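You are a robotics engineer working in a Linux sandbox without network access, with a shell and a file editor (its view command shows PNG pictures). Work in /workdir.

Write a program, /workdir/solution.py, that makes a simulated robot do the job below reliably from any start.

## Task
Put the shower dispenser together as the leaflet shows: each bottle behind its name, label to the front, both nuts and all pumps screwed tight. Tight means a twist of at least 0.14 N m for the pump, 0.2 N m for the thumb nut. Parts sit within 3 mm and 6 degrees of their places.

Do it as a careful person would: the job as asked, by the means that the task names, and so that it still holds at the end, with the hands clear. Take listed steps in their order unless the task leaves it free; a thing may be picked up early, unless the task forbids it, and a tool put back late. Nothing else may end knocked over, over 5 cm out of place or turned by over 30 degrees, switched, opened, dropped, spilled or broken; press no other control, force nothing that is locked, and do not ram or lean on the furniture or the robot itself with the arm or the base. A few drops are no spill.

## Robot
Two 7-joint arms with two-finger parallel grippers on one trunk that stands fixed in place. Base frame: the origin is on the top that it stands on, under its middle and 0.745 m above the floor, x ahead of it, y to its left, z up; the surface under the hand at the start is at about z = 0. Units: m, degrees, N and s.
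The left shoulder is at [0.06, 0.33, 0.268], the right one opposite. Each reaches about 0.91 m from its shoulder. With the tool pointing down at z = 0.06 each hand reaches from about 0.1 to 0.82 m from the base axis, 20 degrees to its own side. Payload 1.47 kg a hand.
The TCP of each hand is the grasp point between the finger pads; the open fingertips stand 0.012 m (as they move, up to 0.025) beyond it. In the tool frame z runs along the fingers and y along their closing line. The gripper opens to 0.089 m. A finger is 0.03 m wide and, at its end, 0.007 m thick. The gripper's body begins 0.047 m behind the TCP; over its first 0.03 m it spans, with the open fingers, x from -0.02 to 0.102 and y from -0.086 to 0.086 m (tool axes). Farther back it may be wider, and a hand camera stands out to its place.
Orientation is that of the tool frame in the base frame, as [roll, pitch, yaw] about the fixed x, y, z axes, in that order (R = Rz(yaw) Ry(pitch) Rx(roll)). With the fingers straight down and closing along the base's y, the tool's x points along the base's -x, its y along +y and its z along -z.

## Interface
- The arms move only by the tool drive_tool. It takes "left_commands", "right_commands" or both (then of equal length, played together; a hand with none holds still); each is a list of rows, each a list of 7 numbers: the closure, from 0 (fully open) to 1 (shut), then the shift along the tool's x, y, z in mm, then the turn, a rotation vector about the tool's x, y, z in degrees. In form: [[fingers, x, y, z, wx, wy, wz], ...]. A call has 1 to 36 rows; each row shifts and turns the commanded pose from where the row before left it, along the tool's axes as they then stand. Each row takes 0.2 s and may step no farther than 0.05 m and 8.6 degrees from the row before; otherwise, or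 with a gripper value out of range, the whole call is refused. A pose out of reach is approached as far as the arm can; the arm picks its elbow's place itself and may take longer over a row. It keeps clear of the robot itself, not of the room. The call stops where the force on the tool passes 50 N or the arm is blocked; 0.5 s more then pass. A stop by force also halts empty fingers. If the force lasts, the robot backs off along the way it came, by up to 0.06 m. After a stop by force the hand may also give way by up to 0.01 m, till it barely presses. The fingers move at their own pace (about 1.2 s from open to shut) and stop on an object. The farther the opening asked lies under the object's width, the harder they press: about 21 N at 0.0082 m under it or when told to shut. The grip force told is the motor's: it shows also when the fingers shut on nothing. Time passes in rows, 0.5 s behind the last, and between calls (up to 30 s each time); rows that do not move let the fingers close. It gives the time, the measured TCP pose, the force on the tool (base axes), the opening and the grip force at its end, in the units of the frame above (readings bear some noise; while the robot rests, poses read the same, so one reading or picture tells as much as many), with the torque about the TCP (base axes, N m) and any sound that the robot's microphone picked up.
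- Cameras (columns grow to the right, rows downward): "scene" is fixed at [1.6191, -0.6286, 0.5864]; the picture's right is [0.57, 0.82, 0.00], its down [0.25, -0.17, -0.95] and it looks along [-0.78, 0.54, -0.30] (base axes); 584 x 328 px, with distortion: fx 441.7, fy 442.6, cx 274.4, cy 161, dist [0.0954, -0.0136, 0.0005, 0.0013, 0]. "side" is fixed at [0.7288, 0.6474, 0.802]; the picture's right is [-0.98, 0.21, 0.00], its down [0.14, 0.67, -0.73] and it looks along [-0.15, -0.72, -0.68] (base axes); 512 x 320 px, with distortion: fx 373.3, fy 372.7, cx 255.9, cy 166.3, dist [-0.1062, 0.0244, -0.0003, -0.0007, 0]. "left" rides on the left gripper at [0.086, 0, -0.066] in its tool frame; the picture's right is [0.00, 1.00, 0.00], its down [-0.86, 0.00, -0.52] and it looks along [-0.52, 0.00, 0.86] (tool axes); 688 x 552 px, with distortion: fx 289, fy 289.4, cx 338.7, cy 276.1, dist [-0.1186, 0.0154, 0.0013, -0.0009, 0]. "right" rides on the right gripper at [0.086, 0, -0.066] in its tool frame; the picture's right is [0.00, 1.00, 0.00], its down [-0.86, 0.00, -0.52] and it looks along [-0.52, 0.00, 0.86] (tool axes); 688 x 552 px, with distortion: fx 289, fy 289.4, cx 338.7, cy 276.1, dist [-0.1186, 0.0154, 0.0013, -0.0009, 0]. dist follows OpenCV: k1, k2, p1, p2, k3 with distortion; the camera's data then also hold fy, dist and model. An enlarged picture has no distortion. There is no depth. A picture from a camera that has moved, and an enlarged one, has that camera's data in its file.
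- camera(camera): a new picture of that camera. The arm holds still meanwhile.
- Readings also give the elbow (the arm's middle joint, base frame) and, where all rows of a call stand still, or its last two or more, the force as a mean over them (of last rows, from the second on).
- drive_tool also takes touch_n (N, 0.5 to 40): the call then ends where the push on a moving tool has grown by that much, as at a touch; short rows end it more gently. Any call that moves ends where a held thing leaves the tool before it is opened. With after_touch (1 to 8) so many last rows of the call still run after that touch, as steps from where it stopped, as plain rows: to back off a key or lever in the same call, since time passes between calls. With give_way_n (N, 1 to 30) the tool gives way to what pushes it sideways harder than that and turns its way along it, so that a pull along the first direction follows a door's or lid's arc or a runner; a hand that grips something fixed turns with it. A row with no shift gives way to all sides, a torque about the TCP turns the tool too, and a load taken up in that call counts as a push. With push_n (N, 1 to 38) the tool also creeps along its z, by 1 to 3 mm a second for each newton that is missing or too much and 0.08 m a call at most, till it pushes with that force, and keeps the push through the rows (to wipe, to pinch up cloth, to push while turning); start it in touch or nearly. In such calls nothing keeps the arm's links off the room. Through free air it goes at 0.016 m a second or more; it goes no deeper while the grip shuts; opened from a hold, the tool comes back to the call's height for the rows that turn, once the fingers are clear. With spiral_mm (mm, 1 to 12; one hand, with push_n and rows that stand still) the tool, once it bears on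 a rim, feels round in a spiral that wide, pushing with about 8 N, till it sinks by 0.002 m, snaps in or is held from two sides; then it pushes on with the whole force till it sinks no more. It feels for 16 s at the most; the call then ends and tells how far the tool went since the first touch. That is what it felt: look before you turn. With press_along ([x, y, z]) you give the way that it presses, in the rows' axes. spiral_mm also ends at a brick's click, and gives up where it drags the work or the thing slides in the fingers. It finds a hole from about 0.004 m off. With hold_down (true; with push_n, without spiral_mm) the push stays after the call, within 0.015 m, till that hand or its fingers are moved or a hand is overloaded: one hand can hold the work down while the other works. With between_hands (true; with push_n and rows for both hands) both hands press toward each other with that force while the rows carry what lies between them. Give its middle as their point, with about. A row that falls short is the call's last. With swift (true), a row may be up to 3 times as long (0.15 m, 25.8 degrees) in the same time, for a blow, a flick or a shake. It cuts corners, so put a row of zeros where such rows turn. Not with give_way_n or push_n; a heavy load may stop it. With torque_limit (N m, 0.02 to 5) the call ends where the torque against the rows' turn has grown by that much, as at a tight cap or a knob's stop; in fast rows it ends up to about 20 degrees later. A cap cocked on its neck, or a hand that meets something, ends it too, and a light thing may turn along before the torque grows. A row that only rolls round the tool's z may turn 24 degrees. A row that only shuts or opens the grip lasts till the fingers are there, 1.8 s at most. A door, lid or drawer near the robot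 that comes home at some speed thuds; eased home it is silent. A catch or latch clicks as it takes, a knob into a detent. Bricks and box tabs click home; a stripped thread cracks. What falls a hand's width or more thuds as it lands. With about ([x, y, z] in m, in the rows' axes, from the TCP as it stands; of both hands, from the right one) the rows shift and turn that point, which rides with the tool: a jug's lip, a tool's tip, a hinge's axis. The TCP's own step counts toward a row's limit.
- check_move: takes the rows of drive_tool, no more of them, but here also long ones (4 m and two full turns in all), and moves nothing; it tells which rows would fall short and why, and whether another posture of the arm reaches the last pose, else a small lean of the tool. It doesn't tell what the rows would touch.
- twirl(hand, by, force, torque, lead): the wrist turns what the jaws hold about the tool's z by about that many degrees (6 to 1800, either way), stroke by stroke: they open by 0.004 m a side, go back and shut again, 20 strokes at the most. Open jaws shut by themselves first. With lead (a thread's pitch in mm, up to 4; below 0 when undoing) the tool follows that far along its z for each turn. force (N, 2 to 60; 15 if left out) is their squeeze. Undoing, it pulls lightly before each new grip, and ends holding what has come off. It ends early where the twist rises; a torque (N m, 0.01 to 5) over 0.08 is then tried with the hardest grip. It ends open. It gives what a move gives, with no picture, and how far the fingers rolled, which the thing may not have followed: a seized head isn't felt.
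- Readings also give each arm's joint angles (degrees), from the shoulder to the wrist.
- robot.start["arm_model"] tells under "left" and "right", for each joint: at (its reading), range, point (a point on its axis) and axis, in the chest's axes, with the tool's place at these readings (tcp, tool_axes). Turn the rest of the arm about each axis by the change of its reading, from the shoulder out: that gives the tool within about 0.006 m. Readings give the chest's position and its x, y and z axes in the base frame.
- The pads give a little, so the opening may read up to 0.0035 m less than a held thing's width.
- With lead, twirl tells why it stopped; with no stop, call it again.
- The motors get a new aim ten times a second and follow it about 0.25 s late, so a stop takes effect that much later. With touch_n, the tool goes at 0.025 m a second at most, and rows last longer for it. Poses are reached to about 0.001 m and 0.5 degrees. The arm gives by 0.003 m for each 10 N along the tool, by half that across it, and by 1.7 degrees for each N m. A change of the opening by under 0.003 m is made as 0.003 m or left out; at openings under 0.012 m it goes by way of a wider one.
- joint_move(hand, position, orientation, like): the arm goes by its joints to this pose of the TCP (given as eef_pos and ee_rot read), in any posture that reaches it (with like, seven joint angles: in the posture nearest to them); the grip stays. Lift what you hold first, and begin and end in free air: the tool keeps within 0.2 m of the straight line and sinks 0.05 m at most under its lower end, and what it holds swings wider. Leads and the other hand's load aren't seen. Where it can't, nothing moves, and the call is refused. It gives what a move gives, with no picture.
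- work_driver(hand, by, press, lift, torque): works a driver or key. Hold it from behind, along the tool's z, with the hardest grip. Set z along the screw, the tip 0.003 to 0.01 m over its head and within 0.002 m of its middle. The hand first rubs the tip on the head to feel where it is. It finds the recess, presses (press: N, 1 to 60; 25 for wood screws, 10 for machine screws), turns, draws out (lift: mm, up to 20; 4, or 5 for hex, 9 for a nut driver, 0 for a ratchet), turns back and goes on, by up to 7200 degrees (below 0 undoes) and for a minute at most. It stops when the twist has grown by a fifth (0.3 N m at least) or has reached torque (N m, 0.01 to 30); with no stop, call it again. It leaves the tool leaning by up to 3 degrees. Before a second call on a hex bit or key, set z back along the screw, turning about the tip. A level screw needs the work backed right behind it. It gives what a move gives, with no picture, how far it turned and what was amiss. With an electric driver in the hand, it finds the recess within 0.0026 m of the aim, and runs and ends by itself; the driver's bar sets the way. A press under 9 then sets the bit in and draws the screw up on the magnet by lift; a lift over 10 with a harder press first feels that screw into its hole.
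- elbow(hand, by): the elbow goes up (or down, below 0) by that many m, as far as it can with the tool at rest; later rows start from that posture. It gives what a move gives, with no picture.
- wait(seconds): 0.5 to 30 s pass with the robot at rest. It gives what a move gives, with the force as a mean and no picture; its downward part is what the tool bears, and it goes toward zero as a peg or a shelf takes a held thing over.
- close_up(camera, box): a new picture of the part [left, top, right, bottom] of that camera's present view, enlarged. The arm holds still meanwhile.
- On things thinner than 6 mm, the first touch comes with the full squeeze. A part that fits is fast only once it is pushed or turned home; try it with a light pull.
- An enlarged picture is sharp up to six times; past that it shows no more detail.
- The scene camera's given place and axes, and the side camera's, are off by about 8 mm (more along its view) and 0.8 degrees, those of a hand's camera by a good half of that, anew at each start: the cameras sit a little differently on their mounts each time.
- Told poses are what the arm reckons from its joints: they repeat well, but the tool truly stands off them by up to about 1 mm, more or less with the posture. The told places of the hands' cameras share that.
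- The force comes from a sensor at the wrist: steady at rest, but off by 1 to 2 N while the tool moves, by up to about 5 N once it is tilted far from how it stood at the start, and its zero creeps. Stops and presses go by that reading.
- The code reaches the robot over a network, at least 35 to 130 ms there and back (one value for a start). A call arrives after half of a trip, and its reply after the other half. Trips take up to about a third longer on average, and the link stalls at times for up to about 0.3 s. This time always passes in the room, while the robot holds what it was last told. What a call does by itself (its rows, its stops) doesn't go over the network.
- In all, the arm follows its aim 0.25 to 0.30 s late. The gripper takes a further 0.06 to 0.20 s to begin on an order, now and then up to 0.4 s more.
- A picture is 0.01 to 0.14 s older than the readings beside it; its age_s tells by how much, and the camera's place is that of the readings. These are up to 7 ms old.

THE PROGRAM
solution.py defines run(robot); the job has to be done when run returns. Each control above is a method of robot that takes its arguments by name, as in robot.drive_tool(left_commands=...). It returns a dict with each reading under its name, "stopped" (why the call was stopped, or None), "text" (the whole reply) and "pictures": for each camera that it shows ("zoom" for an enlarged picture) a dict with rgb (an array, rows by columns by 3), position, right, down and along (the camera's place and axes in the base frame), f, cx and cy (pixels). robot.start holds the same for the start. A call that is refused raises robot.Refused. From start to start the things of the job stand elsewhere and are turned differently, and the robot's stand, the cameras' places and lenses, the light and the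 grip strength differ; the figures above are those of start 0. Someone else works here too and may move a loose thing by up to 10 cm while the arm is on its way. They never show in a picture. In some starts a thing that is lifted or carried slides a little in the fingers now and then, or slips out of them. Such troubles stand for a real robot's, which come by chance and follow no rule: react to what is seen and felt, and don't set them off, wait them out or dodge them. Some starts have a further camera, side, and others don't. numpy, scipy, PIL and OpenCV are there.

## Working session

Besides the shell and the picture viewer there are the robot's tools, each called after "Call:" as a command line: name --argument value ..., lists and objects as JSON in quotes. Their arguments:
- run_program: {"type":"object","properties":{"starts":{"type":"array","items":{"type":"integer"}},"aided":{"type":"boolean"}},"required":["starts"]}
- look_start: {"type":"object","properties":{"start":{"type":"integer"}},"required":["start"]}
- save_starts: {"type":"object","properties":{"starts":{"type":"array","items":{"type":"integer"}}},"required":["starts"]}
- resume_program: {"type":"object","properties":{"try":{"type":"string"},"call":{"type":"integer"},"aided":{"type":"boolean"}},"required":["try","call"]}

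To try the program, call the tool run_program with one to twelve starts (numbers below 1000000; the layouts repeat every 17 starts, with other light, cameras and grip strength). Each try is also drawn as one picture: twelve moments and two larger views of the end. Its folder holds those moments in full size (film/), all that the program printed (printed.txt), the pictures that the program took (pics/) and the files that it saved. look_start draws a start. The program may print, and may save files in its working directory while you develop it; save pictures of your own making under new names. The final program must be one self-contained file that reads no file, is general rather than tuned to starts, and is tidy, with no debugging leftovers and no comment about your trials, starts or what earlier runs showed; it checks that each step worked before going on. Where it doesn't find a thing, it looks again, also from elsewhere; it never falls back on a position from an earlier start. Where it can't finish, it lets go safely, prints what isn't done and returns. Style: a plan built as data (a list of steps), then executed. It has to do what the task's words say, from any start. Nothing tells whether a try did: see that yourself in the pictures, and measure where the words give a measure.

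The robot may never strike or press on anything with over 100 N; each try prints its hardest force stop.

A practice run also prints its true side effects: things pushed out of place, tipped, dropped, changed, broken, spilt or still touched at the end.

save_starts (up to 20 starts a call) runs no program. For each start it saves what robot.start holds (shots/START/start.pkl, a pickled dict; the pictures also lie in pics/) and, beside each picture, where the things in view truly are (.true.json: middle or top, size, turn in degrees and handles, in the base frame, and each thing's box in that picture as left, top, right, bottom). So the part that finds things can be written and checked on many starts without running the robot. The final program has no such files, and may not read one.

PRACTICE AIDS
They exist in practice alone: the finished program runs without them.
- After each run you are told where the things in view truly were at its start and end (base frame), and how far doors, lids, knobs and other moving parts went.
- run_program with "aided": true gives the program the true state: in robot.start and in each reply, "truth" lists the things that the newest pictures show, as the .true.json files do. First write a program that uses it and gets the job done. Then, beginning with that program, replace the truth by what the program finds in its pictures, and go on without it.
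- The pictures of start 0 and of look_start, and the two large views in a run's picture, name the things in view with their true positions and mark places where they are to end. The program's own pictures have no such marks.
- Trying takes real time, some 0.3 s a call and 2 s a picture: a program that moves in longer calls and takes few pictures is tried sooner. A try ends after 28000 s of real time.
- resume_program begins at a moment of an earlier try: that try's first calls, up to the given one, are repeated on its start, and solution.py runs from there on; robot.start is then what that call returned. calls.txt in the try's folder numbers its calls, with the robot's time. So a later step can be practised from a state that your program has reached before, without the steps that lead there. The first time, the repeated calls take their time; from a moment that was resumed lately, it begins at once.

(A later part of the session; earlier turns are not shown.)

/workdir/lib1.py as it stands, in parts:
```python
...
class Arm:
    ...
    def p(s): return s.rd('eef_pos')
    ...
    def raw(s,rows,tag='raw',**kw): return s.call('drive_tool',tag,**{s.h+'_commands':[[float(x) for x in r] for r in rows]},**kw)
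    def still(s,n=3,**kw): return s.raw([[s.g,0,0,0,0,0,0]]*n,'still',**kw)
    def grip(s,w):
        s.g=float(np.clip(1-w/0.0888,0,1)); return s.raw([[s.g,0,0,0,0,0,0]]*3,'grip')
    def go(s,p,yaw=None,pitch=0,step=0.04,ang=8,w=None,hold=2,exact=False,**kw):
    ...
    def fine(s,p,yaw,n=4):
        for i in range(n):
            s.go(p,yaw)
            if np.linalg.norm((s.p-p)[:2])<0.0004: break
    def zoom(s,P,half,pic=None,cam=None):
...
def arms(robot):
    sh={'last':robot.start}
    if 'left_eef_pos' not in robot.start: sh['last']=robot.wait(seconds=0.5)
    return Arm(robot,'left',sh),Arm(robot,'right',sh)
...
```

Call:
resume_program --try "010_start0" --call 133 --aided true

```text
start 0: the program ran to its end; ended at 402 s after 38 calls; force stops 0; side effects: sd gel pump is still touched; picture: runs/011_start0/film.png
truly, at the start (base frame, m): shampoo bottle middle [0.56, -0.288, 0.075], turned 96.0 degrees; shower gel bottle middle [0.47, -0.23, 0.075], turned 82.0 degrees; hand soap bottle middle [0.642, -0.324, 0.075], turned 167.0 degrees; locking bar middle [0.655, -0.03, 0.024], turned 90.0 degrees; pump middle [0.635, 0.247, 0.091], turned -180.0 degrees; pump middle [0.56, 0.247, 0.091], turned -180.0 degrees; pump middle [0.485, 0.247, 0.091], turned -180.0 degrees; thumb nut middle [0.65, 0.16, 0.017], turned 90.0 degrees; thumb nut middle [0.57, 0.16, 0.017], turned 90.0 degrees; shower dispenser leaflet middle [0.235, 0.001, 0.133], turned 105.0 degrees; dispenser holder middle [0.515, -0.03, 0.077], turned 90.0 degrees; beige work board middle [0.56, -0.03, 0.061], turned 90.0 degrees
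truly, at the end (base frame, m): shampoo bottle middle [0.515, -0.101, 0.087], turned 90.0 degrees; shower gel bottle middle [0.515, -0.03, 0.087], turned 88.0 degrees; hand soap bottle middle [0.515, 0.039, 0.087], turned 90.0 degrees; locking bar middle [0.515, -0.03, 0.129], turned 90.0 degrees; pump middle [0.635, 0.247, 0.091], turned -180.0 degrees; pump middle [0.522, -0.029, 0.116], turned 100.0 degrees; pump middle [0.485, 0.247, 0.091], turned -180.0 degrees; thumb nut middle [0.514, 0.092, 0.14], turned 139.0 degrees; thumb nut middle [0.57, 0.16, 0.017], turned 90.0 degrees; dispenser holder middle [0.515, -0.03, 0.077], turned 90.0 degrees; beige work board middle [0.56, -0.03, 0.061], turned 90.0 degrees; shower dispenser leaflet middle [0.235, 0.001, 0.133], turned 105.0 degrees; red work board middle [0.44, 0.08, -0.17], turned 90.0 degrees
1, 0.0] M [0.01, -0.01, 0.01] op 0.0329 20.6 j [8, 2, 0, -80] 
375 l go [0.5162, -0.0301, 0.3205] [-179.9, 0.0, 109.9] F [0.5, 0.1, -0.3] M [-0.02, 0.07, 0.0] op 0.0329 21.2 j [38, 0, 0, 148] 
377 l go [0.5145, -0.0301, 0.29] [179.9, 0.1, 110.2] F [-0.2, -0.1, -0.3] M [0.02, -0.02, 0.01] op 0.0329 21.0 j [38, 0, 0, 148] 
382 l go [0.5143, -0.0303, 0.1947] [179.9, 0.1, 110.1] F [-0.1, -0.3, -0.3] M [0.04, -0.02, 0.0] op 0.0329 20.8 j [38, 0, 0, 148] 
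383 l go [0.5147, -0.0296, 0.19] [179.9, 0.1, 110.1] F [0.2, -0.3, 0.1] M [0.05, 0.02, 0.02] op 0.0329 20.6 j [38, 0, 0, 148] 
384 l go [0.5145, -0.0303, 0.1896] [-179.8, -0.3, 109.7] F [0.1, -0.1, -0.3] M [0.02, 0.02, 0.01] op 0.0329 20.5 j [38, 0, 0, 148] 
387 l go [0.5145, -0.0307, 0.1794] [-179.8, -0.3, 109.7] F [-0.4, 0.0, 0.5] M [0.01, -0.05, 0.01] op 0.0329 20.8 j [38, 0, 0, 148] stopped in row 8 (left hand): the force on the tool changed by as much as was asked; the commanded pose now lies on the row's line, as far along as the tool got
388 l still [0.5145, -0.0307, 0.1794] [-179.8, -0.3, 109.7] F [-0.4, -0.1, 0.2] M [0.02, -0.05, 0.01] op 0.0329 20.2 j [38, 0, 0, 148] 
   TRUE [0.516, -0.04, 0.122] 20.0 0 [0.052, 0.192]
390 l raw [0.5148, -0.0305, 0.1794] [-179.9, 0.2, 70.0] F [0.3, 0.3, 2.7] M [0.03, 0.04, 0.0] op 0.0329 20.5 j [34, 6, -2, 110] 
   TRUE [0.511, -0.04, 0.122] -20.0 0 [0.052, 0.192]
392 l raw [0.5147, -0.0308, 0.1795] [-179.9, 0.0, 29.8] F [-0.7, -0.1, 3.4] M [0.12, 0.03, 0.02] op 0.0329 20.6 j [29, 11, -5, 72] 
   TRUE [0.507, -0.036, 0.122] -60.0 0 [0.052, 0.192]
394 l raw [0.5144, -0.0304, 0.1795] [-179.9, 0.2, -10.3] F [-0.5, 0.8, 3.0] M [0.09, 0.0, 0.01] op 0.0329 20.7 j [24, 17, -8, 33] 
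   TRUE [0.505, -0.03, 0.122] -100.0 0 [0.052, 0.192]
396 l raw [0.5149, -0.0306, 0.1794] [-179.9, 0.2, -50.1] F [-0.3, 0.1, 4.4] M [0.05, 0.02, 0.02] op 0.0329 21.1 j [19, 23, -11, -5] 
   TRUE [0.509, -0.025, 0.122] -140.0 0 [0.052, 0.192]
398 l raw [0.5142, -0.0301, 0.1765] [179.9, 0.2, -89.9] F [0.3, -0.2, -0.4] M [0.02, 0.04, 0.0] op 0.0329 21.2 j [14, 29, -14, -42] 
   TRUE [0.513, -0.023, 0.119] -180.0 0 [0.049, 0.189]
400 l raw [0.5145, -0.0299, 0.1732] [-180.0, -0.1, -130.3] F [-0.5, 0.9, 3.3] M [0.05, 0.08, 0.03] op 0.0329 20.6 j [9, 36, -18, -81] 
   TRUE [0.519, -0.025, 0.116] 140.0 0 [0.046, 0.186]
401 l raw [0.5144, -0.0298, 0.1729] [179.7, -0.3, -170.0] F [-1.3, 1.2, 3.8] M [0.12, 0.08, 0.04] op 0.0329 20.8 j [4, 42, -22, -118] 
   TRUE [0.522, -0.029, 0.116] 100.0 0 [0.045, 0.186]
```

```bash
cd /workdir; cat runs/011_start0/printed.txt | cut -c1-200 | head -22
```

```text
358 l go [0.5605, 0.2403, 0.2513] [-179.8, 0.1, -90.1] F [0.1, -0.3, -0.2] M [0.04, 0.01, 0.01] op 0.0475 0.1 j [9, 1, 0, -80] 
360 l go [0.56, 0.2398, 0.1945] [179.8, 0.2, -90.1] F [0.2, 0.2, 0.1] M [-0.03, 0.03, 0.01] op 0.0475 0.1 j [9, 2, 0, -80] 
363 l go [0.5599, 0.2402, 0.1486] [-179.8, -0.1, -90.1] F [-0.1, -0.4, -0.1] M [0.07, -0.02, 0.01] op 0.0475 0.0 j [9, 2, 0, -80] 
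364 l grip [0.5598, 0.2401, 0.1486] [-179.8, -0.1, -90.1] F [-0.2, -0.5, 0.1] M [0.08, -0.01, 0.02] op 0.0329 20.1 j [9, 2, 0, -80] 
367 l go [0.5606, 0.2399, 0.2696] [-179.8, -0.1, -90.0] F [0.0, -0.2, -0.6] M [0.04, -0.01, 0.0] op 0.0329 21.0 j [8, 2, 0, -80] 
369 l go [0.5595, 0.2402, 0.32] [179.7, 0.2, -90.0] F [0.0, -0.1, 0.0] M [0.01, -0.01, 0.01] op 0.0329 20.6 j [8, 2, 0, -80] 
375 l go [0.5162, -0.0301, 0.3205] [-179.9, 0.0, 109.9] F [0.5, 0.1, -0.3] M [-0.02, 0.07, 0.0] op 0.0329 21.2 j [38, 0, 0, 148] 
377 l go [0.5145, -0.0301, 0.29] [179.9, 0.1, 110.2] F [-0.2, -0.1, -0.3] M [0.02, -0.02, 0.01] op 0.0329 21.0 j [38, 0, 0, 148] 
382 l go [0.5143, -0.0303, 0.1947] [179.9, 0.1, 110.1] F [-0.1, -0.3, -0.3] M [0.04, -0.02, 0.0] op 0.0329 20.8 j [38, 0, 0, 148] 
383 l go [0.5147, -0.0296, 0.19] [179.9, 0.1, 110.1] F [0.2, -0.3, 0.1] M [0.05, 0.02, 0.02] op 0.0329 20.6 j [38, 0, 0, 148] 
384 l go [0.5145, -0.0303, 0.1896] [-179.8, -0.3, 109.7] F [0.1, -0.1, -0.3] M [0.02, 0.02, 0.01] op 0.0329 20.5 j [38, 0, 0, 148] 
387 l go [0.5145, -0.0307, 0.1794] [-179.8, -0.3, 109.7] F [-0.4, 0.0, 0.5] M [0.01, -0.05, 0.01] op 0.0329 20.8 j [38, 0, 0, 148] stopped in row 8 (left hand): the force on the tool changed by as muc
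388 l still [0.5145, -0.0307, 0.1794] [-179.8, -0.3, 109.7] F [-0.4, -0.1, 0.2] M [0.02, -0.05, 0.01] op 0.0329 20.2 j [38, 0, 0, 148] 
   TRUE [0.516, -0.04, 0.122] 20.0 0 [0.052, 0.192]
390 l raw [0.5148, -0.0305, 0.1794] [-179.9, 0.2, 70.0] F [0.3, 0.3, 2.7] M [0.03, 0.04, 0.0] op 0.0329 20.5 j [34, 6, -2, 110] 
   TRUE [0.511, -0.04, 0.122] -20.0 0 [0.052, 0.192]
392 l raw [0.5147, -0.0308, 0.1795] [-179.9, 0.0, 29.8] F [-0.7, -0.1, 3.4] M [0.12, 0.03, 0.02] op 0.0329 20.6 j [29, 11, -5, 72] 
   TRUE [0.507, -0.036, 0.122] -60.0 0 [0.052, 0.192]
394 l raw [0.5144, -0.0304, 0.1795] [-179.9, 0.2, -10.3] F [-0.5, 0.8, 3.0] M [0.09, 0.0, 0.01] op 0.0329 20.7 j [24, 17, -8, 33] 
   TRUE [0.505, -0.03, 0.122] -100.0 0 [0.052, 0.192]
396 l raw [0.5149, -0.0306, 0.1794] [-179.9, 0.2, -50.1] F [-0.3, 0.1, 4.4] M [0.05, 0.02, 0.02] op 0.0329 21.1 j [19, 23, -11, -5] 
   TRUE [0.509, -0.025, 0.122] -140.0 0 [0.052, 0.192]
```

```bash
cd /workdir; cat lib1.py > solution.py; cat >> solution.py <<'E'
def tp(robot):
    t=robot.camera(camera='side').get('truth')
    for x in t:
        if x['name']=='pump' and x['centre'][1]<0.2: print('   TRUE',x['centre'],x['yaw'],x['tilt'],x['foot_top_z'])
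def run(robot):
    L,R=arms(robot)
    P=np.array([0.5145,-0.03,0.0])
    for k in range(8):
        z=L.p[2]; y=L.yaw
        sh=L.show; L.show=lambda *a:None
        L.grip(0.05)
        L.go(P+[0,0,0.215],y,exact=True)
        L.go(P+[0,0,0.215],y+180,exact=True)
        L.go(P+[0,0,z],y+180,exact=True,touch_n=4)
        L.show=sh
        L.grip(0)
        for i in range(2):
            l=L.raw([[L.g,0,0,0,0,0,6]]*15,push_n=2,torque_limit=0.15)
            tp(robot)
            if l['stopped']: break
        if l['stopped']: break
    for i in range(8):
        L.raw([[L.g,0,0,0,0,0,1.5]]*2+[[L.g,0,0,0,0,0,0]]*3)
        tp(robot)
    L.zoom([0.515,-0.03,0.15],45,cam='scene')
E
```

```text
(no output)
```

Call:
resume_program --try "011_start0" --call 171 --aided true

```text
start 0: the program ran to its end; ended at 500 s after 54 calls; force stops 0; side effects: sd gel pump is still touched; picture: runs/012_start0/film.png
truly, at the start (base frame, m): shampoo bottle middle [0.56, -0.288, 0.075], turned 96.0 degrees; shower gel bottle middle [0.47, -0.23, 0.075], turned 82.0 degrees; hand soap bottle middle [0.642, -0.324, 0.075], turned 167.0 degrees; locking bar middle [0.655, -0.03, 0.024], turned 90.0 degrees; pump middle [0.635, 0.247, 0.091], turned -180.0 degrees; pump middle [0.56, 0.247, 0.091], turned -180.0 degrees; pump middle [0.485, 0.247, 0.091], turned -180.0 degrees; thumb nut middle [0.65, 0.16, 0.017], turned 90.0 degrees; thumb nut middle [0.57, 0.16, 0.017], turned 90.0 degrees; shower dispenser leaflet middle [0.235, 0.001, 0.133], turned 105.0 degrees; dispenser holder middle [0.515, -0.03, 0.077], turned 90.0 degrees; beige work board middle [0.56, -0.03, 0.061], turned 90.0 degrees
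truly, at the end (base frame, m): shampoo bottle middle [0.515, -0.101, 0.087], turned 90.0 degrees; shower gel bottle middle [0.514, -0.03, 0.087], turned 88.0 degrees; hand soap bottle middle [0.515, 0.039, 0.087], turned 90.0 degrees; locking bar middle [0.515, -0.03, 0.129], turned 90.0 degrees; pump middle [0.635, 0.247, 0.091], turned -180.0 degrees; pump middle [0.516, -0.023, 0.11], turned 166.0 degrees; pump middle [0.485, 0.247, 0.091], turned -180.0 degrees; thumb nut middle [0.514, 0.092, 0.14], turned 140.0 degrees; thumb nut middle [0.57, 0.16, 0.017], turned 90.0 degrees; dispenser holder middle [0.515, -0.03, 0.077], turned 90.0 degrees; beige work board middle [0.56, -0.03, 0.061], turned 90.0 degrees; shower dispenser leaflet middle [0.235, 0.001, 0.133], turned 105.0 degrees; red work board middle [0.44, 0.08, -0.17], turned 90.0 degrees
0.9 j [26, 15, -7, 53] 
462 l raw [0.5146, -0.0292, 0.1688] [-179.8, 0.1, -80.1] F [1.0, 1.1, 2.6] M [0.14, -0.11, 0.04] op 0.0329 20.5 j [14, 29, -14, -33] 
   TRUE [0.515, -0.038, 0.112] 10.0 0 [0.042, 0.182]
466 l raw [0.515, -0.0297, 0.1681] [180.0, 0.2, -169.9] F [0.7, -0.2, 1.1] M [-0.07, -0.03, 0.02] op 0.0329 21.3 j [3, 44, -23, -117] 
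   TRUE [0.507, -0.032, 0.111] -80.0 0 [0.041, 0.181]
479 l grip [0.5144, -0.0297, 0.1683] [-179.6, -0.3, 10.0] F [0.9, 0.1, 0.3] M [0.13, -0.05, 0.01] op 0.0329 20.4 j [26, 15, -8, 54] 
483 l raw [0.5147, -0.0294, 0.1675] [-179.7, 0.0, -79.8] F [0.1, 0.5, 2.5] M [0.02, 0.03, 0.05] op 0.0329 21.0 j [14, 29, -15, -32] 
   TRUE [0.513, -0.023, 0.11] -169.0 0 [0.04, 0.181]
485 l raw [0.5148, -0.0291, 0.1674] [-179.8, 0.0, -94.0] F [0.3, 0.1, 1.0] M [0.0, -0.01, -0.12] op 0.0329 20.7 j [12, 31, -16, -46] stopped in row 4 (left hand): the torque grew by the amount asked; the commanded pose is now the measured one
   TRUE [0.515, -0.023, 0.11] 176.0 0 [0.04, 0.18]
486 l raw [0.5147, -0.0291, 0.1673] [-179.8, -0.1, -96.5] F [-0.1, -0.1, 0.2] M [-0.05, 0.03, 0.01] op 0.0329 20.6 j [12, 32, -16, -48] 
   TRUE [0.515, -0.023, 0.11] 174.0 0 [0.04, 0.18]
488 l raw [0.5149, -0.0289, 0.1673] [-179.8, 0.0, -99.4] F [0.0, 0.0, 0.2] M [-0.02, -0.02, 0.24] op 0.0329 21.1 j [12, 32, -16, -51] 
   TRUE [0.516, -0.023, 0.11] 171.0 0 [0.04, 0.18]
490 l raw [0.515, -0.0289, 0.1673] [-179.9, 0.0, -102.3] F [0.2, -0.4, 0.2] M [0.03, 0.02, 0.25] op 0.0329 20.9 j [11, 33, -16, -54] 
   TRUE [0.516, -0.023, 0.11] 168.0 0 [0.04, 0.18]
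492 l raw [0.5147, -0.0288, 0.1674] [-179.9, 0.0, -105.2] F [0.4, 0.2, 0.4] M [-0.01, 0.03, 0.34] op 0.0329 20.6 j [11, 33, -17, -56] 
   TRUE [0.516, -0.023, 0.11] 166.0 0 [0.04, 0.18]
494 l raw [0.5148, -0.0294, 0.1672] [-179.9, 0.0, -107.9] F [0.4, -0.1, 0.1] M [-0.06, 0.05, 0.37] op 0.0329 21.3 j [11, 34, -17, -59] 
   TRUE [0.516, -0.023, 0.11] 166.0 0 [0.04, 0.18]
496 l raw [0.5149, -0.0292, 0.1671] [-179.9, 0.0, -111.1] F [0.2, -0.2, 0.3] M [0.03, 0.01, 0.33] op 0.0329 20.5 j [10, 34, -17, -62] 
   TRUE [0.516, -0.023, 0.11] 166.0 0 [0.04, 0.18]
497 l raw [0.515, -0.029, 0.1671] [-179.9, 0.0, -114.2] F [0.1, 0.1, 0.1] M [-0.02, 0.0, 0.32] op 0.0329 20.7 j [10, 35, -18, -65] 
   TRUE [0.516, -0.023, 0.11] 166.0 0 [0.04, 0.18]
499 l raw [0.5149, -0.0292, 0.1671] [-179.9, 0.1, -117.2] F [0.8, 0.9, 0.2] M [0.05, -0.06, 0.29] op 0.0329 20.6 j [10, 35, -18, -67] 
   TRUE [0.516, -0.023, 0.11] 166.0 0 [0.04, 0.18]
```

```bash
cd /workdir; cat runs/012_start0/printed.txt | cut -c1-200 | head -24
```

```text
415 l grip [0.5145, -0.0296, 0.1729] [-179.9, 0.2, 9.9] F [-0.6, 0.1, 0.3] M [0.02, -0.01, 0.02] op 0.0329 20.6 j [26, 14, -7, 52] 
419 l raw [0.5147, -0.0295, 0.1721] [179.9, 0.2, -79.8] F [0.6, 1.1, 3.0] M [0.11, 0.05, 0.03] op 0.0329 21.0 j [15, 28, -14, -33] 
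   TRUE [0.516, -0.038, 0.115] 10.0 1 [0.045, 0.185]
423 l raw [0.5148, -0.0296, 0.1712] [179.6, 0.0, -170.1] F [1.1, 1.1, 1.4] M [0.1, -0.07, 0.03] op 0.0329 20.5 j [4, 43, -23, -117] 
   TRUE [0.506, -0.032, 0.114] -80.0 1 [0.044, 0.184]
437 l grip [0.5147, -0.0295, 0.1711] [-180.0, 0.0, 9.8] F [0.2, 0.0, 0.1] M [-0.01, 0.03, 0.01] op 0.0329 20.6 j [26, 15, -7, 53] 
440 l raw [0.5142, -0.029, 0.1704] [-179.9, 0.0, -80.2] F [1.4, 0.7, 0.6] M [0.06, -0.13, 0.03] op 0.0329 20.7 j [15, 29, -14, -33] 
   TRUE [0.513, -0.023, 0.113] -170.0 0 [0.043, 0.184]
444 l raw [0.5142, -0.0294, 0.1696] [179.8, 0.3, -170.2] F [0.2, 0.8, 2.9] M [0.04, 0.03, 0.03] op 0.0329 21.0 j [3, 43, -23, -117] 
   TRUE [0.521, -0.029, 0.113] 100.0 1 [0.043, 0.183]
458 l grip [0.5143, -0.0295, 0.1697] [-179.6, 0.0, 10.2] F [0.2, 0.6, 0.7] M [0.1, 0.02, 0.02] op 0.0329 20.9 j [26, 15, -7, 53] 
462 l raw [0.5146, -0.0292, 0.1688] [-179.8, 0.1, -80.1] F [1.0, 1.1, 2.6] M [0.14, -0.11, 0.04] op 0.0329 20.5 j [14, 29, -14, -33] 
   TRUE [0.515, -0.038, 0.112] 10.0 0 [0.042, 0.182]
466 l raw [0.515, -0.0297, 0.1681] [180.0, 0.2, -169.9] F [0.7, -0.2, 1.1] M [-0.07, -0.03, 0.02] op 0.0329 21.3 j [3, 44, -23, -117] 
   TRUE [0.507, -0.032, 0.111] -80.0 0 [0.041, 0.181]
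479 l grip [0.5144, -0.0297, 0.1683] [-179.6, -0.3, 10.0] F [0.9, 0.1, 0.3] M [0.13, -0.05, 0.01] op 0.0329 20.4 j [26, 15, -8, 54] 
483 l raw [0.5147, -0.0294, 0.1675] [-179.7, 0.0, -79.8] F [0.1, 0.5, 2.5] M [0.02, 0.03, 0.05] op 0.0329 21.0 j [14, 29, -15, -32] 
   TRUE [0.513, -0.023, 0.11] -169.0 0 [0.04, 0.181]
485 l raw [0.5148, -0.0291, 0.1674] [-179.8, 0.0, -94.0] F [0.3, 0.1, 1.0] M [0.0, -0.01, -0.12] op 0.0329 20.7 j [12, 31, -16, -46] stopped in row 4 (left hand): the torque grew by the amount asked; 
   TRUE [0.515, -0.023, 0.11] 176.0 0 [0.04, 0.18]
486 l raw [0.5147, -0.0291, 0.1673] [-179.8, -0.1, -96.5] F [-0.1, -0.1, 0.2] M [-0.05, 0.03, 0.01] op 0.0329 20.6 j [12, 32, -16, -48] 
   TRUE [0.515, -0.023, 0.11] 174.0 0 [0.04, 0.18]
488 l raw [0.5149, -0.0289, 0.1673] [-179.8, 0.0, -99.4] F [0.0, 0.0, 0.2] M [-0.02, -0.02, 0.24] op 0.0329 21.1 j [12, 32, -16, -51] 
   TRUE [0.516, -0.023, 0.11] 171.0 0 [0.04, 0.18]
```

```bash
cd /workdir; sed -n 8,14p runs/011_start0/calls.txt; grep -n "" runs/011_start0/calls.txt | sed -n 134,152p | tr '\n' ';'; cat lib1.py > solution.py; cat >> solution.py <<'E'
def tp(robot,y):
    t=robot.camera(camera='side').get('truth')
    for x in t:
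        if x['name']=='pump' and abs(x['centre'][1]-y)<0.03: print('   TRUE',x['centre'],x['yaw'],x['tilt'],x['foot_top_z'])
def screw(robot,L,P,y0):
    sh=L.show; L.show=lambda *a:None
    L.go(P+[0,0,0.32],y0,exact=True)
    L.go(P+[0,0,0.29],y0)
    L.go(P+[0,0,0.19],y0,touch_n=4)
    L.fine(P+[0,0,0.185],y0)
    L.show=sh
    L.go(P+[0,0,0.16],y0,step=0.002,touch_n=3)
    if L.p[2]>0.176: L.still(3,push_n=4,spiral_mm=2)
    tp(robot,P[1])
    for k in range(8):
        while L.yaw>-165:
            n=min(15,int(round((L.yaw+175)/6)))
            l=L.raw([[L.g,0,0,0,0,0,6]]*n,push_n=2,torque_limit=0.15)
            if l['stopped']: break
        if l['stopped']: break
        z=L.p[2]; y=L.yaw
        L.show=lambda *a:None
        L.grip(0.05)
        L.go(P+[0,0,0.215],y,exact=True)
        L.go(P+[0,0,0.215],y+180,exact=True)
        L.go(P+[0,0,z],y+180,exact=True,touch_n=4)
        L.grip(0)
        L.show=sh
    tp(robot,P[1])
    for i in range(5):
        l=L.raw([[L.g,0,0,0,0,0,1.5]]*2+[[L.g,0,0,0,0,0,0]]*3)
        if l['left_moment'][2]>0.2: break
    tp(robot,P[1])
    L.show=lambda *a:None
    L.grip(0.05)
    L.go(P+[0,0,0.25],L.yaw,exact=True)
    L.show=sh
def pick(L,x):
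    sh=L.show; L.show=lambda *a:None
    L.go([x,0.24,0.25],-90,w=0.048)
    L.fine([x,0.24,0.195],-90)
    L.go([x,0.24,0.148],-90,touch_n=5)
    L.grip(0)
    L.go([x,0.24,0.27],-90,step=0.02)
    L.go([x,0.24,0.32],-90)
    L.show=sh
def run(robot):
    L,R=arms(robot)
    pick(L,0.56); screw(robot,L,np.array([0.5145,-0.03,0]),30)
    pick(L,0.485); screw(robot,L,np.array([0.515,-0.101,0]),90)
    pick(L,0.635); screw(robot,L,np.array([0.515,0.039,0]),-20)
E
```

```text
8 17.5 s drive_tool
9 19.0 s drive_tool
10 19.1 s camera
11 19.3 s close_up
12 21.6 s drive_tool
13 23.2 s drive_tool
14 24.5 s drive_tool
134:134 358.4 s drive_tool;135:135 359.8 s drive_tool;136:136 362.8 s drive_tool;137:137 364.4 s drive_tool;138:138 364.6 s camera;139:139 364.7 s close_up;140:140 367.2 s drive_tool;141:141 368.7 s drive_tool;142:142 368.9 s camera;143:143 369.0 s close_up;144:144 375.3 s drive_tool;145:145 376.6 s drive_tool;146:146 376.7 s camera;147:147 376.9 s close_up;148:148 381.8 s drive_tool;149:149 383.1 s drive_tool;150:150 384.3 s drive_tool;151:151 386.6 s drive_tool;152:152 387.9 s drive_tool;
```

Call:
resume_program --try "010_start0" --call 133 --aided true

```text
start 0: the program ran to its end; ended at 714 s after 143 calls; force stops 0; side effects: none; picture: runs/013_start0/film.png
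truly, at the start (base frame, m): shampoo bottle middle [0.56, -0.288, 0.075], turned 96.0 degrees; shower gel bottle middle [0.47, -0.23, 0.075], turned 82.0 degrees; hand soap bottle middle [0.642, -0.324, 0.075], turned 167.0 degrees; locking bar middle [0.655, -0.03, 0.024], turned 90.0 degrees; pump middle [0.635, 0.247, 0.091], turned -180.0 degrees; pump middle [0.56, 0.247, 0.091], turned -180.0 degrees; pump middle [0.485, 0.247, 0.091], turned -180.0 degrees; thumb nut middle [0.65, 0.16, 0.017], turned 90.0 degrees; thumb nut middle [0.57, 0.16, 0.017], turned 90.0 degrees; shower dispenser leaflet middle [0.235, 0.001, 0.133], turned 105.0 degrees; dispenser holder middle [0.515, -0.03, 0.077], turned 90.0 degrees; beige work board middle [0.56, -0.03, 0.061], turned 90.0 degrees
truly, at the end (base frame, m): shampoo bottle middle [0.515, -0.1, 0.087], turned 89.0 degrees; shower gel bottle middle [0.515, -0.03, 0.087], turned 89.0 degrees; hand soap bottle middle [0.514, 0.04, 0.087], turned 88.0 degrees; locking bar middle [0.515, -0.03, 0.129], turned 90.0 degrees; pump middle [0.507, 0.042, 0.11], turned -104.0 degrees; pump middle [0.509, -0.034, 0.11], turned -55.0 degrees; pump middle [0.516, -0.107, 0.11], turned 8.0 degrees; thumb nut middle [0.514, 0.092, 0.14], turned 140.0 degrees; thumb nut middle [0.57, 0.16, 0.017], turned 90.0 degrees; dispenser holder middle [0.515, -0.03, 0.077], turned 90.0 degrees; beige work board middle [0.56, -0.03, 0.061], turned 90.0 degrees; shower dispenser leaflet middle [0.235, 0.001, 0.133], turned 105.0 degrees; red work board middle [0.44, 0.08, -0.17], turned 90.0 degrees
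9] stopped in row 15 (left hand): the torque grew by the amount asked; the commanded pose is now the measured one
   TRUE [0.516, -0.109, 0.11] 14.0 1 [0.04, 0.181]
584 l raw [0.5149, -0.0997, 0.1678] [179.6, -0.1, -79.1] F [0.6, 0.7, 0.6] M [0.01, 0.03, 0.17] op 0.0329 20.7 j [16, 40, -26, -22] 
585 l raw [0.5148, -0.0999, 0.1677] [179.7, -0.1, -82.1] F [1.4, 1.9, 0.4] M [0.08, 0.01, 0.23] op 0.0329 20.8 j [15, 40, -26, -24] 
   TRUE [0.515, -0.109, 0.11] 8.0 1 [0.04, 0.181]
623 l go [0.5154, 0.0396, 0.1735] [179.8, 0.4, -19.9] F [-0.1, 0.3, 0.3] M [0.05, -0.05, 0.02] op 0.0329 20.9 j [1, 35, -12, 21] stopped in row 8 (left hand): the force on the tool changed by as much as was asked; the commanded pose now lies on the row's line, as far along as the tool got
   TRUE [0.507, 0.042, 0.116] -110.0 0 [0.046, 0.186]
626 l raw [0.515, 0.0398, 0.1726] [179.6, -0.1, -110.0] F [-1.6, 0.9, 2.8] M [0.03, 0.1, 0.02] op 0.0329 20.4 j [-9, 48, -19, -64] 
629 l raw [0.5152, 0.0398, 0.1722] [179.7, -0.3, -175.9] F [-1.6, 1.3, 3.1] M [0.26, 0.02, 0.04] op 0.0329 20.7 j [-17, 58, -27, -125] 
647 l raw [0.5147, 0.0398, 0.172] [180.0, 0.4, -86.0] F [0.2, 0.8, 1.5] M [0.08, -0.06, 0.02] op 0.0329 20.4 j [-6, 44, -18, -41] 
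650 l raw [0.5148, 0.0393, 0.1709] [179.5, -0.3, -176.0] F [-0.3, 1.2, 0.7] M [0.22, 0.06, 0.03] op 0.0329 20.7 j [-17, 59, -27, -125] 
668 l raw [0.5144, 0.0391, 0.1699] [-180.0, 0.0, -86.1] F [-0.6, 0.6, 1.4] M [0.06, 0.11, 0.01] op 0.0329 21.1 j [-7, 45, -18, -41] 
671 l raw [0.5151, 0.0394, 0.169] [179.6, 0.4, -176.0] F [-1.0, 1.7, 2.5] M [0.16, 0.05, -0.02] op 0.0329 20.9 j [-18, 59, -28, -124] 
688 l raw [0.5151, 0.0395, 0.1681] [179.7, 0.4, -86.0] F [-1.0, 1.1, 2.5] M [0.11, 0.13, 0.01] op 0.0329 20.7 j [-7, 45, -19, -41] 
692 l raw [0.5149, 0.04, 0.1673] [179.5, 0.0, -176.0] F [-0.1, 1.7, 0.9] M [0.27, 0.01, 0.05] op 0.0329 21.0 j [-18, 60, -29, -124] 
707 l raw [0.5149, 0.0396, 0.1669] [-179.9, 0.2, -9.3] F [-0.2, -0.3, 0.9] M [-0.04, 0.02, 0.0] op 0.0329 21.1 j [1, 35, -13, 32] stopped in row 3 (left hand): the torque grew by the amount asked; the commanded pose is now the measured one
   TRUE [0.507, 0.04, 0.11] -99.0 1 [0.04, 0.181]
709 l raw [0.5152, 0.0401, 0.1669] [-180.0, 0.2, -11.9] F [-0.2, 0.2, 0.6] M [-0.01, -0.02, 0.2] op 0.0329 20.3 j [1, 36, -14, 30] 
711 l raw [0.5151, 0.0401, 0.1668] [-180.0, 0.1, -14.7] F [-0.2, 0.5, 0.6] M [-0.06, -0.03, 0.22] op 0.0329 21.1 j [0, 36, -14, 27] 
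   TRUE [0.508, 0.041, 0.11] -104.0 0 [0.04, 0.181]
```

```bash
cd /workdir; cat runs/013_start0/printed.txt | sed 's/op .* j \[[^]]*\]//' | cut -c1-260
```

```text
386 l go [0.5141, -0.0305, 0.1796] [-180.0, 0.0, 29.7] F [-0.2, 0.0, 0.4] M [0.0, -0.01, 0.01]  stopped in row 5 (left hand): the force on the tool changed by as much as was asked; the commanded pose now lies on the row's line, as far along as the tool got
392 l still [0.5173, -0.0289, 0.1736] [-179.7, 0.1, 29.7] F [0.0, 0.0, 0.2] M [-0.02, 0.0, 0.01]  the left tool went since the first touch: [0.0028, 0.0017, -0.006] | stopped in row 3 (left hand): it sank and bears again, or is held from two sides; the command
   TRUE [0.509, -0.034, 0.116] -60.0 0 [0.046, 0.186]
396 l raw [0.5171, -0.0293, 0.1731] [179.7, 0.1, -60.1] F [-0.9, -0.7, 2.8] M [0.02, 0.03, 0.03]  
400 l raw [0.5169, -0.0293, 0.1722] [179.6, -0.5, -150.4] F [-1.8, -1.6, 2.0] M [-0.05, 0.05, 0.01]  
401 l raw [0.5168, -0.029, 0.172] [179.9, -0.6, -174.1] F [-0.9, 0.4, 0.5] M [-0.07, 0.04, 0.0]  
418 l raw [0.5147, -0.03, 0.171] [179.7, -0.1, -84.2] F [1.4, 2.3, 1.2] M [0.09, 0.17, 0.04]  
422 l raw [0.5139, -0.0297, 0.17] [179.7, 0.0, -174.1] F [0.7, 1.6, 0.9] M [0.3, 0.04, -0.02]  
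439 l raw [0.5144, -0.0296, 0.17] [-179.8, 0.3, -84.0] F [0.2, 0.4, 2.4] M [0.04, 0.07, 0.02]  
443 l raw [0.5148, -0.0293, 0.169] [179.7, 0.1, -174.2] F [0.7, 1.4, 2.3] M [0.13, -0.08, 0.03]  
460 l raw [0.5143, -0.0296, 0.1686] [-179.8, 0.4, -84.2] F [1.7, 1.1, 0.9] M [0.08, -0.01, 0.03]  
463 l raw [0.5144, -0.0297, 0.1683] [179.6, 0.1, -141.5] F [1.1, 0.4, 0.6] M [0.0, 0.07, -0.09]  stopped in row 11 (left hand): the torque grew by the amount asked; the commanded pose is now the measured one
   TRUE [0.508, -0.035, 0.11] -50.0 1 [0.04, 0.181]
465 l raw [0.5146, -0.0294, 0.1683] [179.7, 0.0, -144.4] F [0.3, 0.5, 0.5] M [-0.04, 0.0, 0.03]  
466 l raw [0.5146, -0.0292, 0.1682] [179.7, 0.0, -146.6] F [0.3, 0.0, 0.1] M [0.0, 0.01, 0.23]  
   TRUE [0.508, -0.035, 0.11] -55.0 1 [0.04, 0.181]
500 l go [0.5156, -0.1015, 0.179] [-179.8, -0.3, 90.2] F [-0.4, -0.1, 0.7] M [0.04, -0.02, 0.0]  stopped in row 6 (left hand): the force on the tool changed by as much as was asked; the commanded pose now lies on the row's line, as far along as the tool got
512 l still [0.5151, -0.0999, 0.1734] [-179.8, -0.1, 91.0] F [0.3, 0.1, 0.7] M [-0.02, 0.02, 0.02]  the left tool went since the first touch: [-0.0003, 0.0018, -0.0057] | stopped in row 3 (left hand): it sank and bears again, or is held from two sides; the com
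   TRUE [0.515, -0.109, 0.116] 1.0 1 [0.046, 0.187]
516 l raw [0.5155, -0.0996, 0.1725] [-179.6, 0.1, 1.0] F [1.4, 1.1, 2.8] M [0.16, -0.03, 0.04]  
519 l raw [0.5153, -0.0998, 0.1718] [-179.8, 0.1, -88.8] F [0.8, 0.8, 1.0] M [0.12, -0.12, 0.03]  
523 l raw [0.5152, -0.0996, 0.171] [180.0, -0.3, -173.1] F [-0.4, 0.1, 0.6] M [-0.02, -0.04, 0.04]  
540 l raw [0.5144, -0.1, 0.1707] [179.8, -0.3, -82.7] F [1.2, 2.3, 1.2] M [0.05, 0.14, 0.04]  
544 l raw [0.5141, -0.1002, 0.1698] [179.6, -0.2, -173.1] F [-0.2, 2.5, 1.0] M [0.39, 0.07, 0.04]  
561 l raw [0.5149, -0.1004, 0.1691] [179.9, 0.1, -83.0] F [0.3, 0.8, 2.8] M [-0.02, 0.02, 0.01]  
564 l raw [0.5141, -0.1004, 0.168] [179.7, 0.1, -173.0] F [-0.5, 1.3, 1.0] M [0.16, 0.05, 0.0]  
582 l raw [0.5144, -0.1006, 0.1677] [179.7, 0.0, -76.6] F [0.6, 0.9, 0.8] M [-0.01, 0.13, -0.09]  stopped in row 15 (left hand): the torque grew by the amount asked; the commanded pose is now the measured one
   TRUE [0.516, -0.109, 0.11] 14.0 1 [0.04, 0.181]
584 l raw [0.5149, -0.0997, 0.1678] [179.6, -0.1, -79.1] F [0.6, 0.7, 0.6] M [0.01, 0.03, 0.17]  
585 l raw [0.5148, -0.0999, 0.1677] [179.7, -0.1, -82.1] F [1.4, 1.9, 0.4] M [0.08, 0.01, 0.23]  
   TRUE [0.515, -0.109, 0.11] 8.0 1 [0.04, 0.181]
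623 l go [0.5154, 0.0396, 0.1735] [179.8, 0.4, -19.9] F [-0.1, 0.3, 0.3] M [0.05, -0.05, 0.02]  stopped in row 8 (left hand): the force on the tool changed by as much as was asked; the commanded pose now lies on the row's line, as far along as the tool got
   TRUE [0.507, 0.042, 0.116] -110.0 0 [0.046, 0.186]
626 l raw [0.515, 0.0398, 0.1726] [179.6, -0.1, -110.0] F [-1.6, 0.9, 2.8] M [0.03, 0.1, 0.02]  
629 l raw [0.5152, 0.0398, 0.1722] [179.7, -0.3, -175.9] F [-1.6, 1.3, 3.1] M [0.26, 0.02, 0.04]  
647 l raw [0.5147, 0.0398, 0.172] [180.0, 0.4, -86.0] F [0.2, 0.8, 1.5] M [0.08, -0.06, 0.02]  
650 l raw [0.5148, 0.0393, 0.1709] [179.5, -0.3, -176.0] F [-0.3, 1.2, 0.7] M [0.22, 0.06, 0.03]  
668 l raw [0.5144, 0.0391, 0.1699] [-180.0, 0.0, -86.1] F [-0.6, 0.6, 1.4] M [0.06, 0.11, 0.01]  
671 l raw [0.5151, 0.0394, 0.169] [179.6, 0.4, -176.0] F [-1.0, 1.7, 2.5] M [0.16, 0.05, -0.02]  
688 l raw [0.5151, 0.0395, 0.1681] [179.7, 0.4, -86.0] F [-1.0, 1.1, 2.5] M [0.11, 0.13, 0.01]  
692 l raw [0.5149, 0.04, 0.1673] [179.5, 0.0, -176.0] F [-0.1, 1.7, 0.9] M [0.27, 0.01, 0.05]  
707 l raw [0.5149, 0.0396, 0.1669] [-179.9, 0.2, -9.3] F [-0.2, -0.3, 0.9] M [-0.04, 0.02, 0.0]  stopped in row 3 (left hand): the torque grew by the amount asked; the commanded pose is now the measured one
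   TRUE [0.507, 0.04, 0.11] -99.0 1 [0.04, 0.181]
709 l raw [0.5152, 0.0401, 0.1669] [-180.0, 0.2, -11.9] F [-0.2, 0.2, 0.6] M [-0.01, -0.02, 0.2]  
711 l raw [0.5151, 0.0401, 0.1668] [-180.0, 0.1, -14.7] F [-0.2, 0.5, 0.6] M [-0.06, -0.03, 0.22]  
   TRUE [0.508, 0.041, 0.11] -104.0 0 [0.04, 0.181]
```

```bash
cd /workdir; for d in runs/*; do echo $d $(stat -c '%y' $d/printed.txt | cut -c12-19) $(stat -c '%y' $d | cut -c12-19) $(tail -1 $d/calls.txt) $(ls $d/pics/*.png | wc -l); done; stat -c '%y' solution.py; python3 -c "
import cv2
im=cv2.imread('runs/013_start0/film.png'); cv2.imwrite('v/a.png',im[400:])"
```

```text
runs/002_start0 04:33:34 04:33:42 14 15.2 s close_up 12
runs/003_start0 04:35:02 04:35:07 23 24.8 s close_up 18
runs/004_start0 04:38:25 04:38:33 54 73.2 s camera 27
runs/005_start0 04:40:05 04:40:11 18 24.0 s close_up 12
runs/006_start0 04:44:16 04:44:22 84 130.2 s drive_tool 22
runs/007_start0 04:48:19 04:48:56 127 176.9 s close_up 14
runs/008_start0 04:49:55 04:50:01 16 21.7 s close_up 14
runs/009_start0 04:52:48 04:53:02 114 221.4 s close_up 11
runs/010_start0 04:58:08 04:58:18 133 352.3 s drive_tool 9
runs/011_start0 05:03:38 05:04:14 171 402.0 s close_up 18
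runs/012_start0 05:09:01 05:09:47 225 499.7 s close_up 19
runs/013_start0 05:20:09 05:20:30 276 714.1 s drive_tool 9
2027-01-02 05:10:11.350110237 +0000
```

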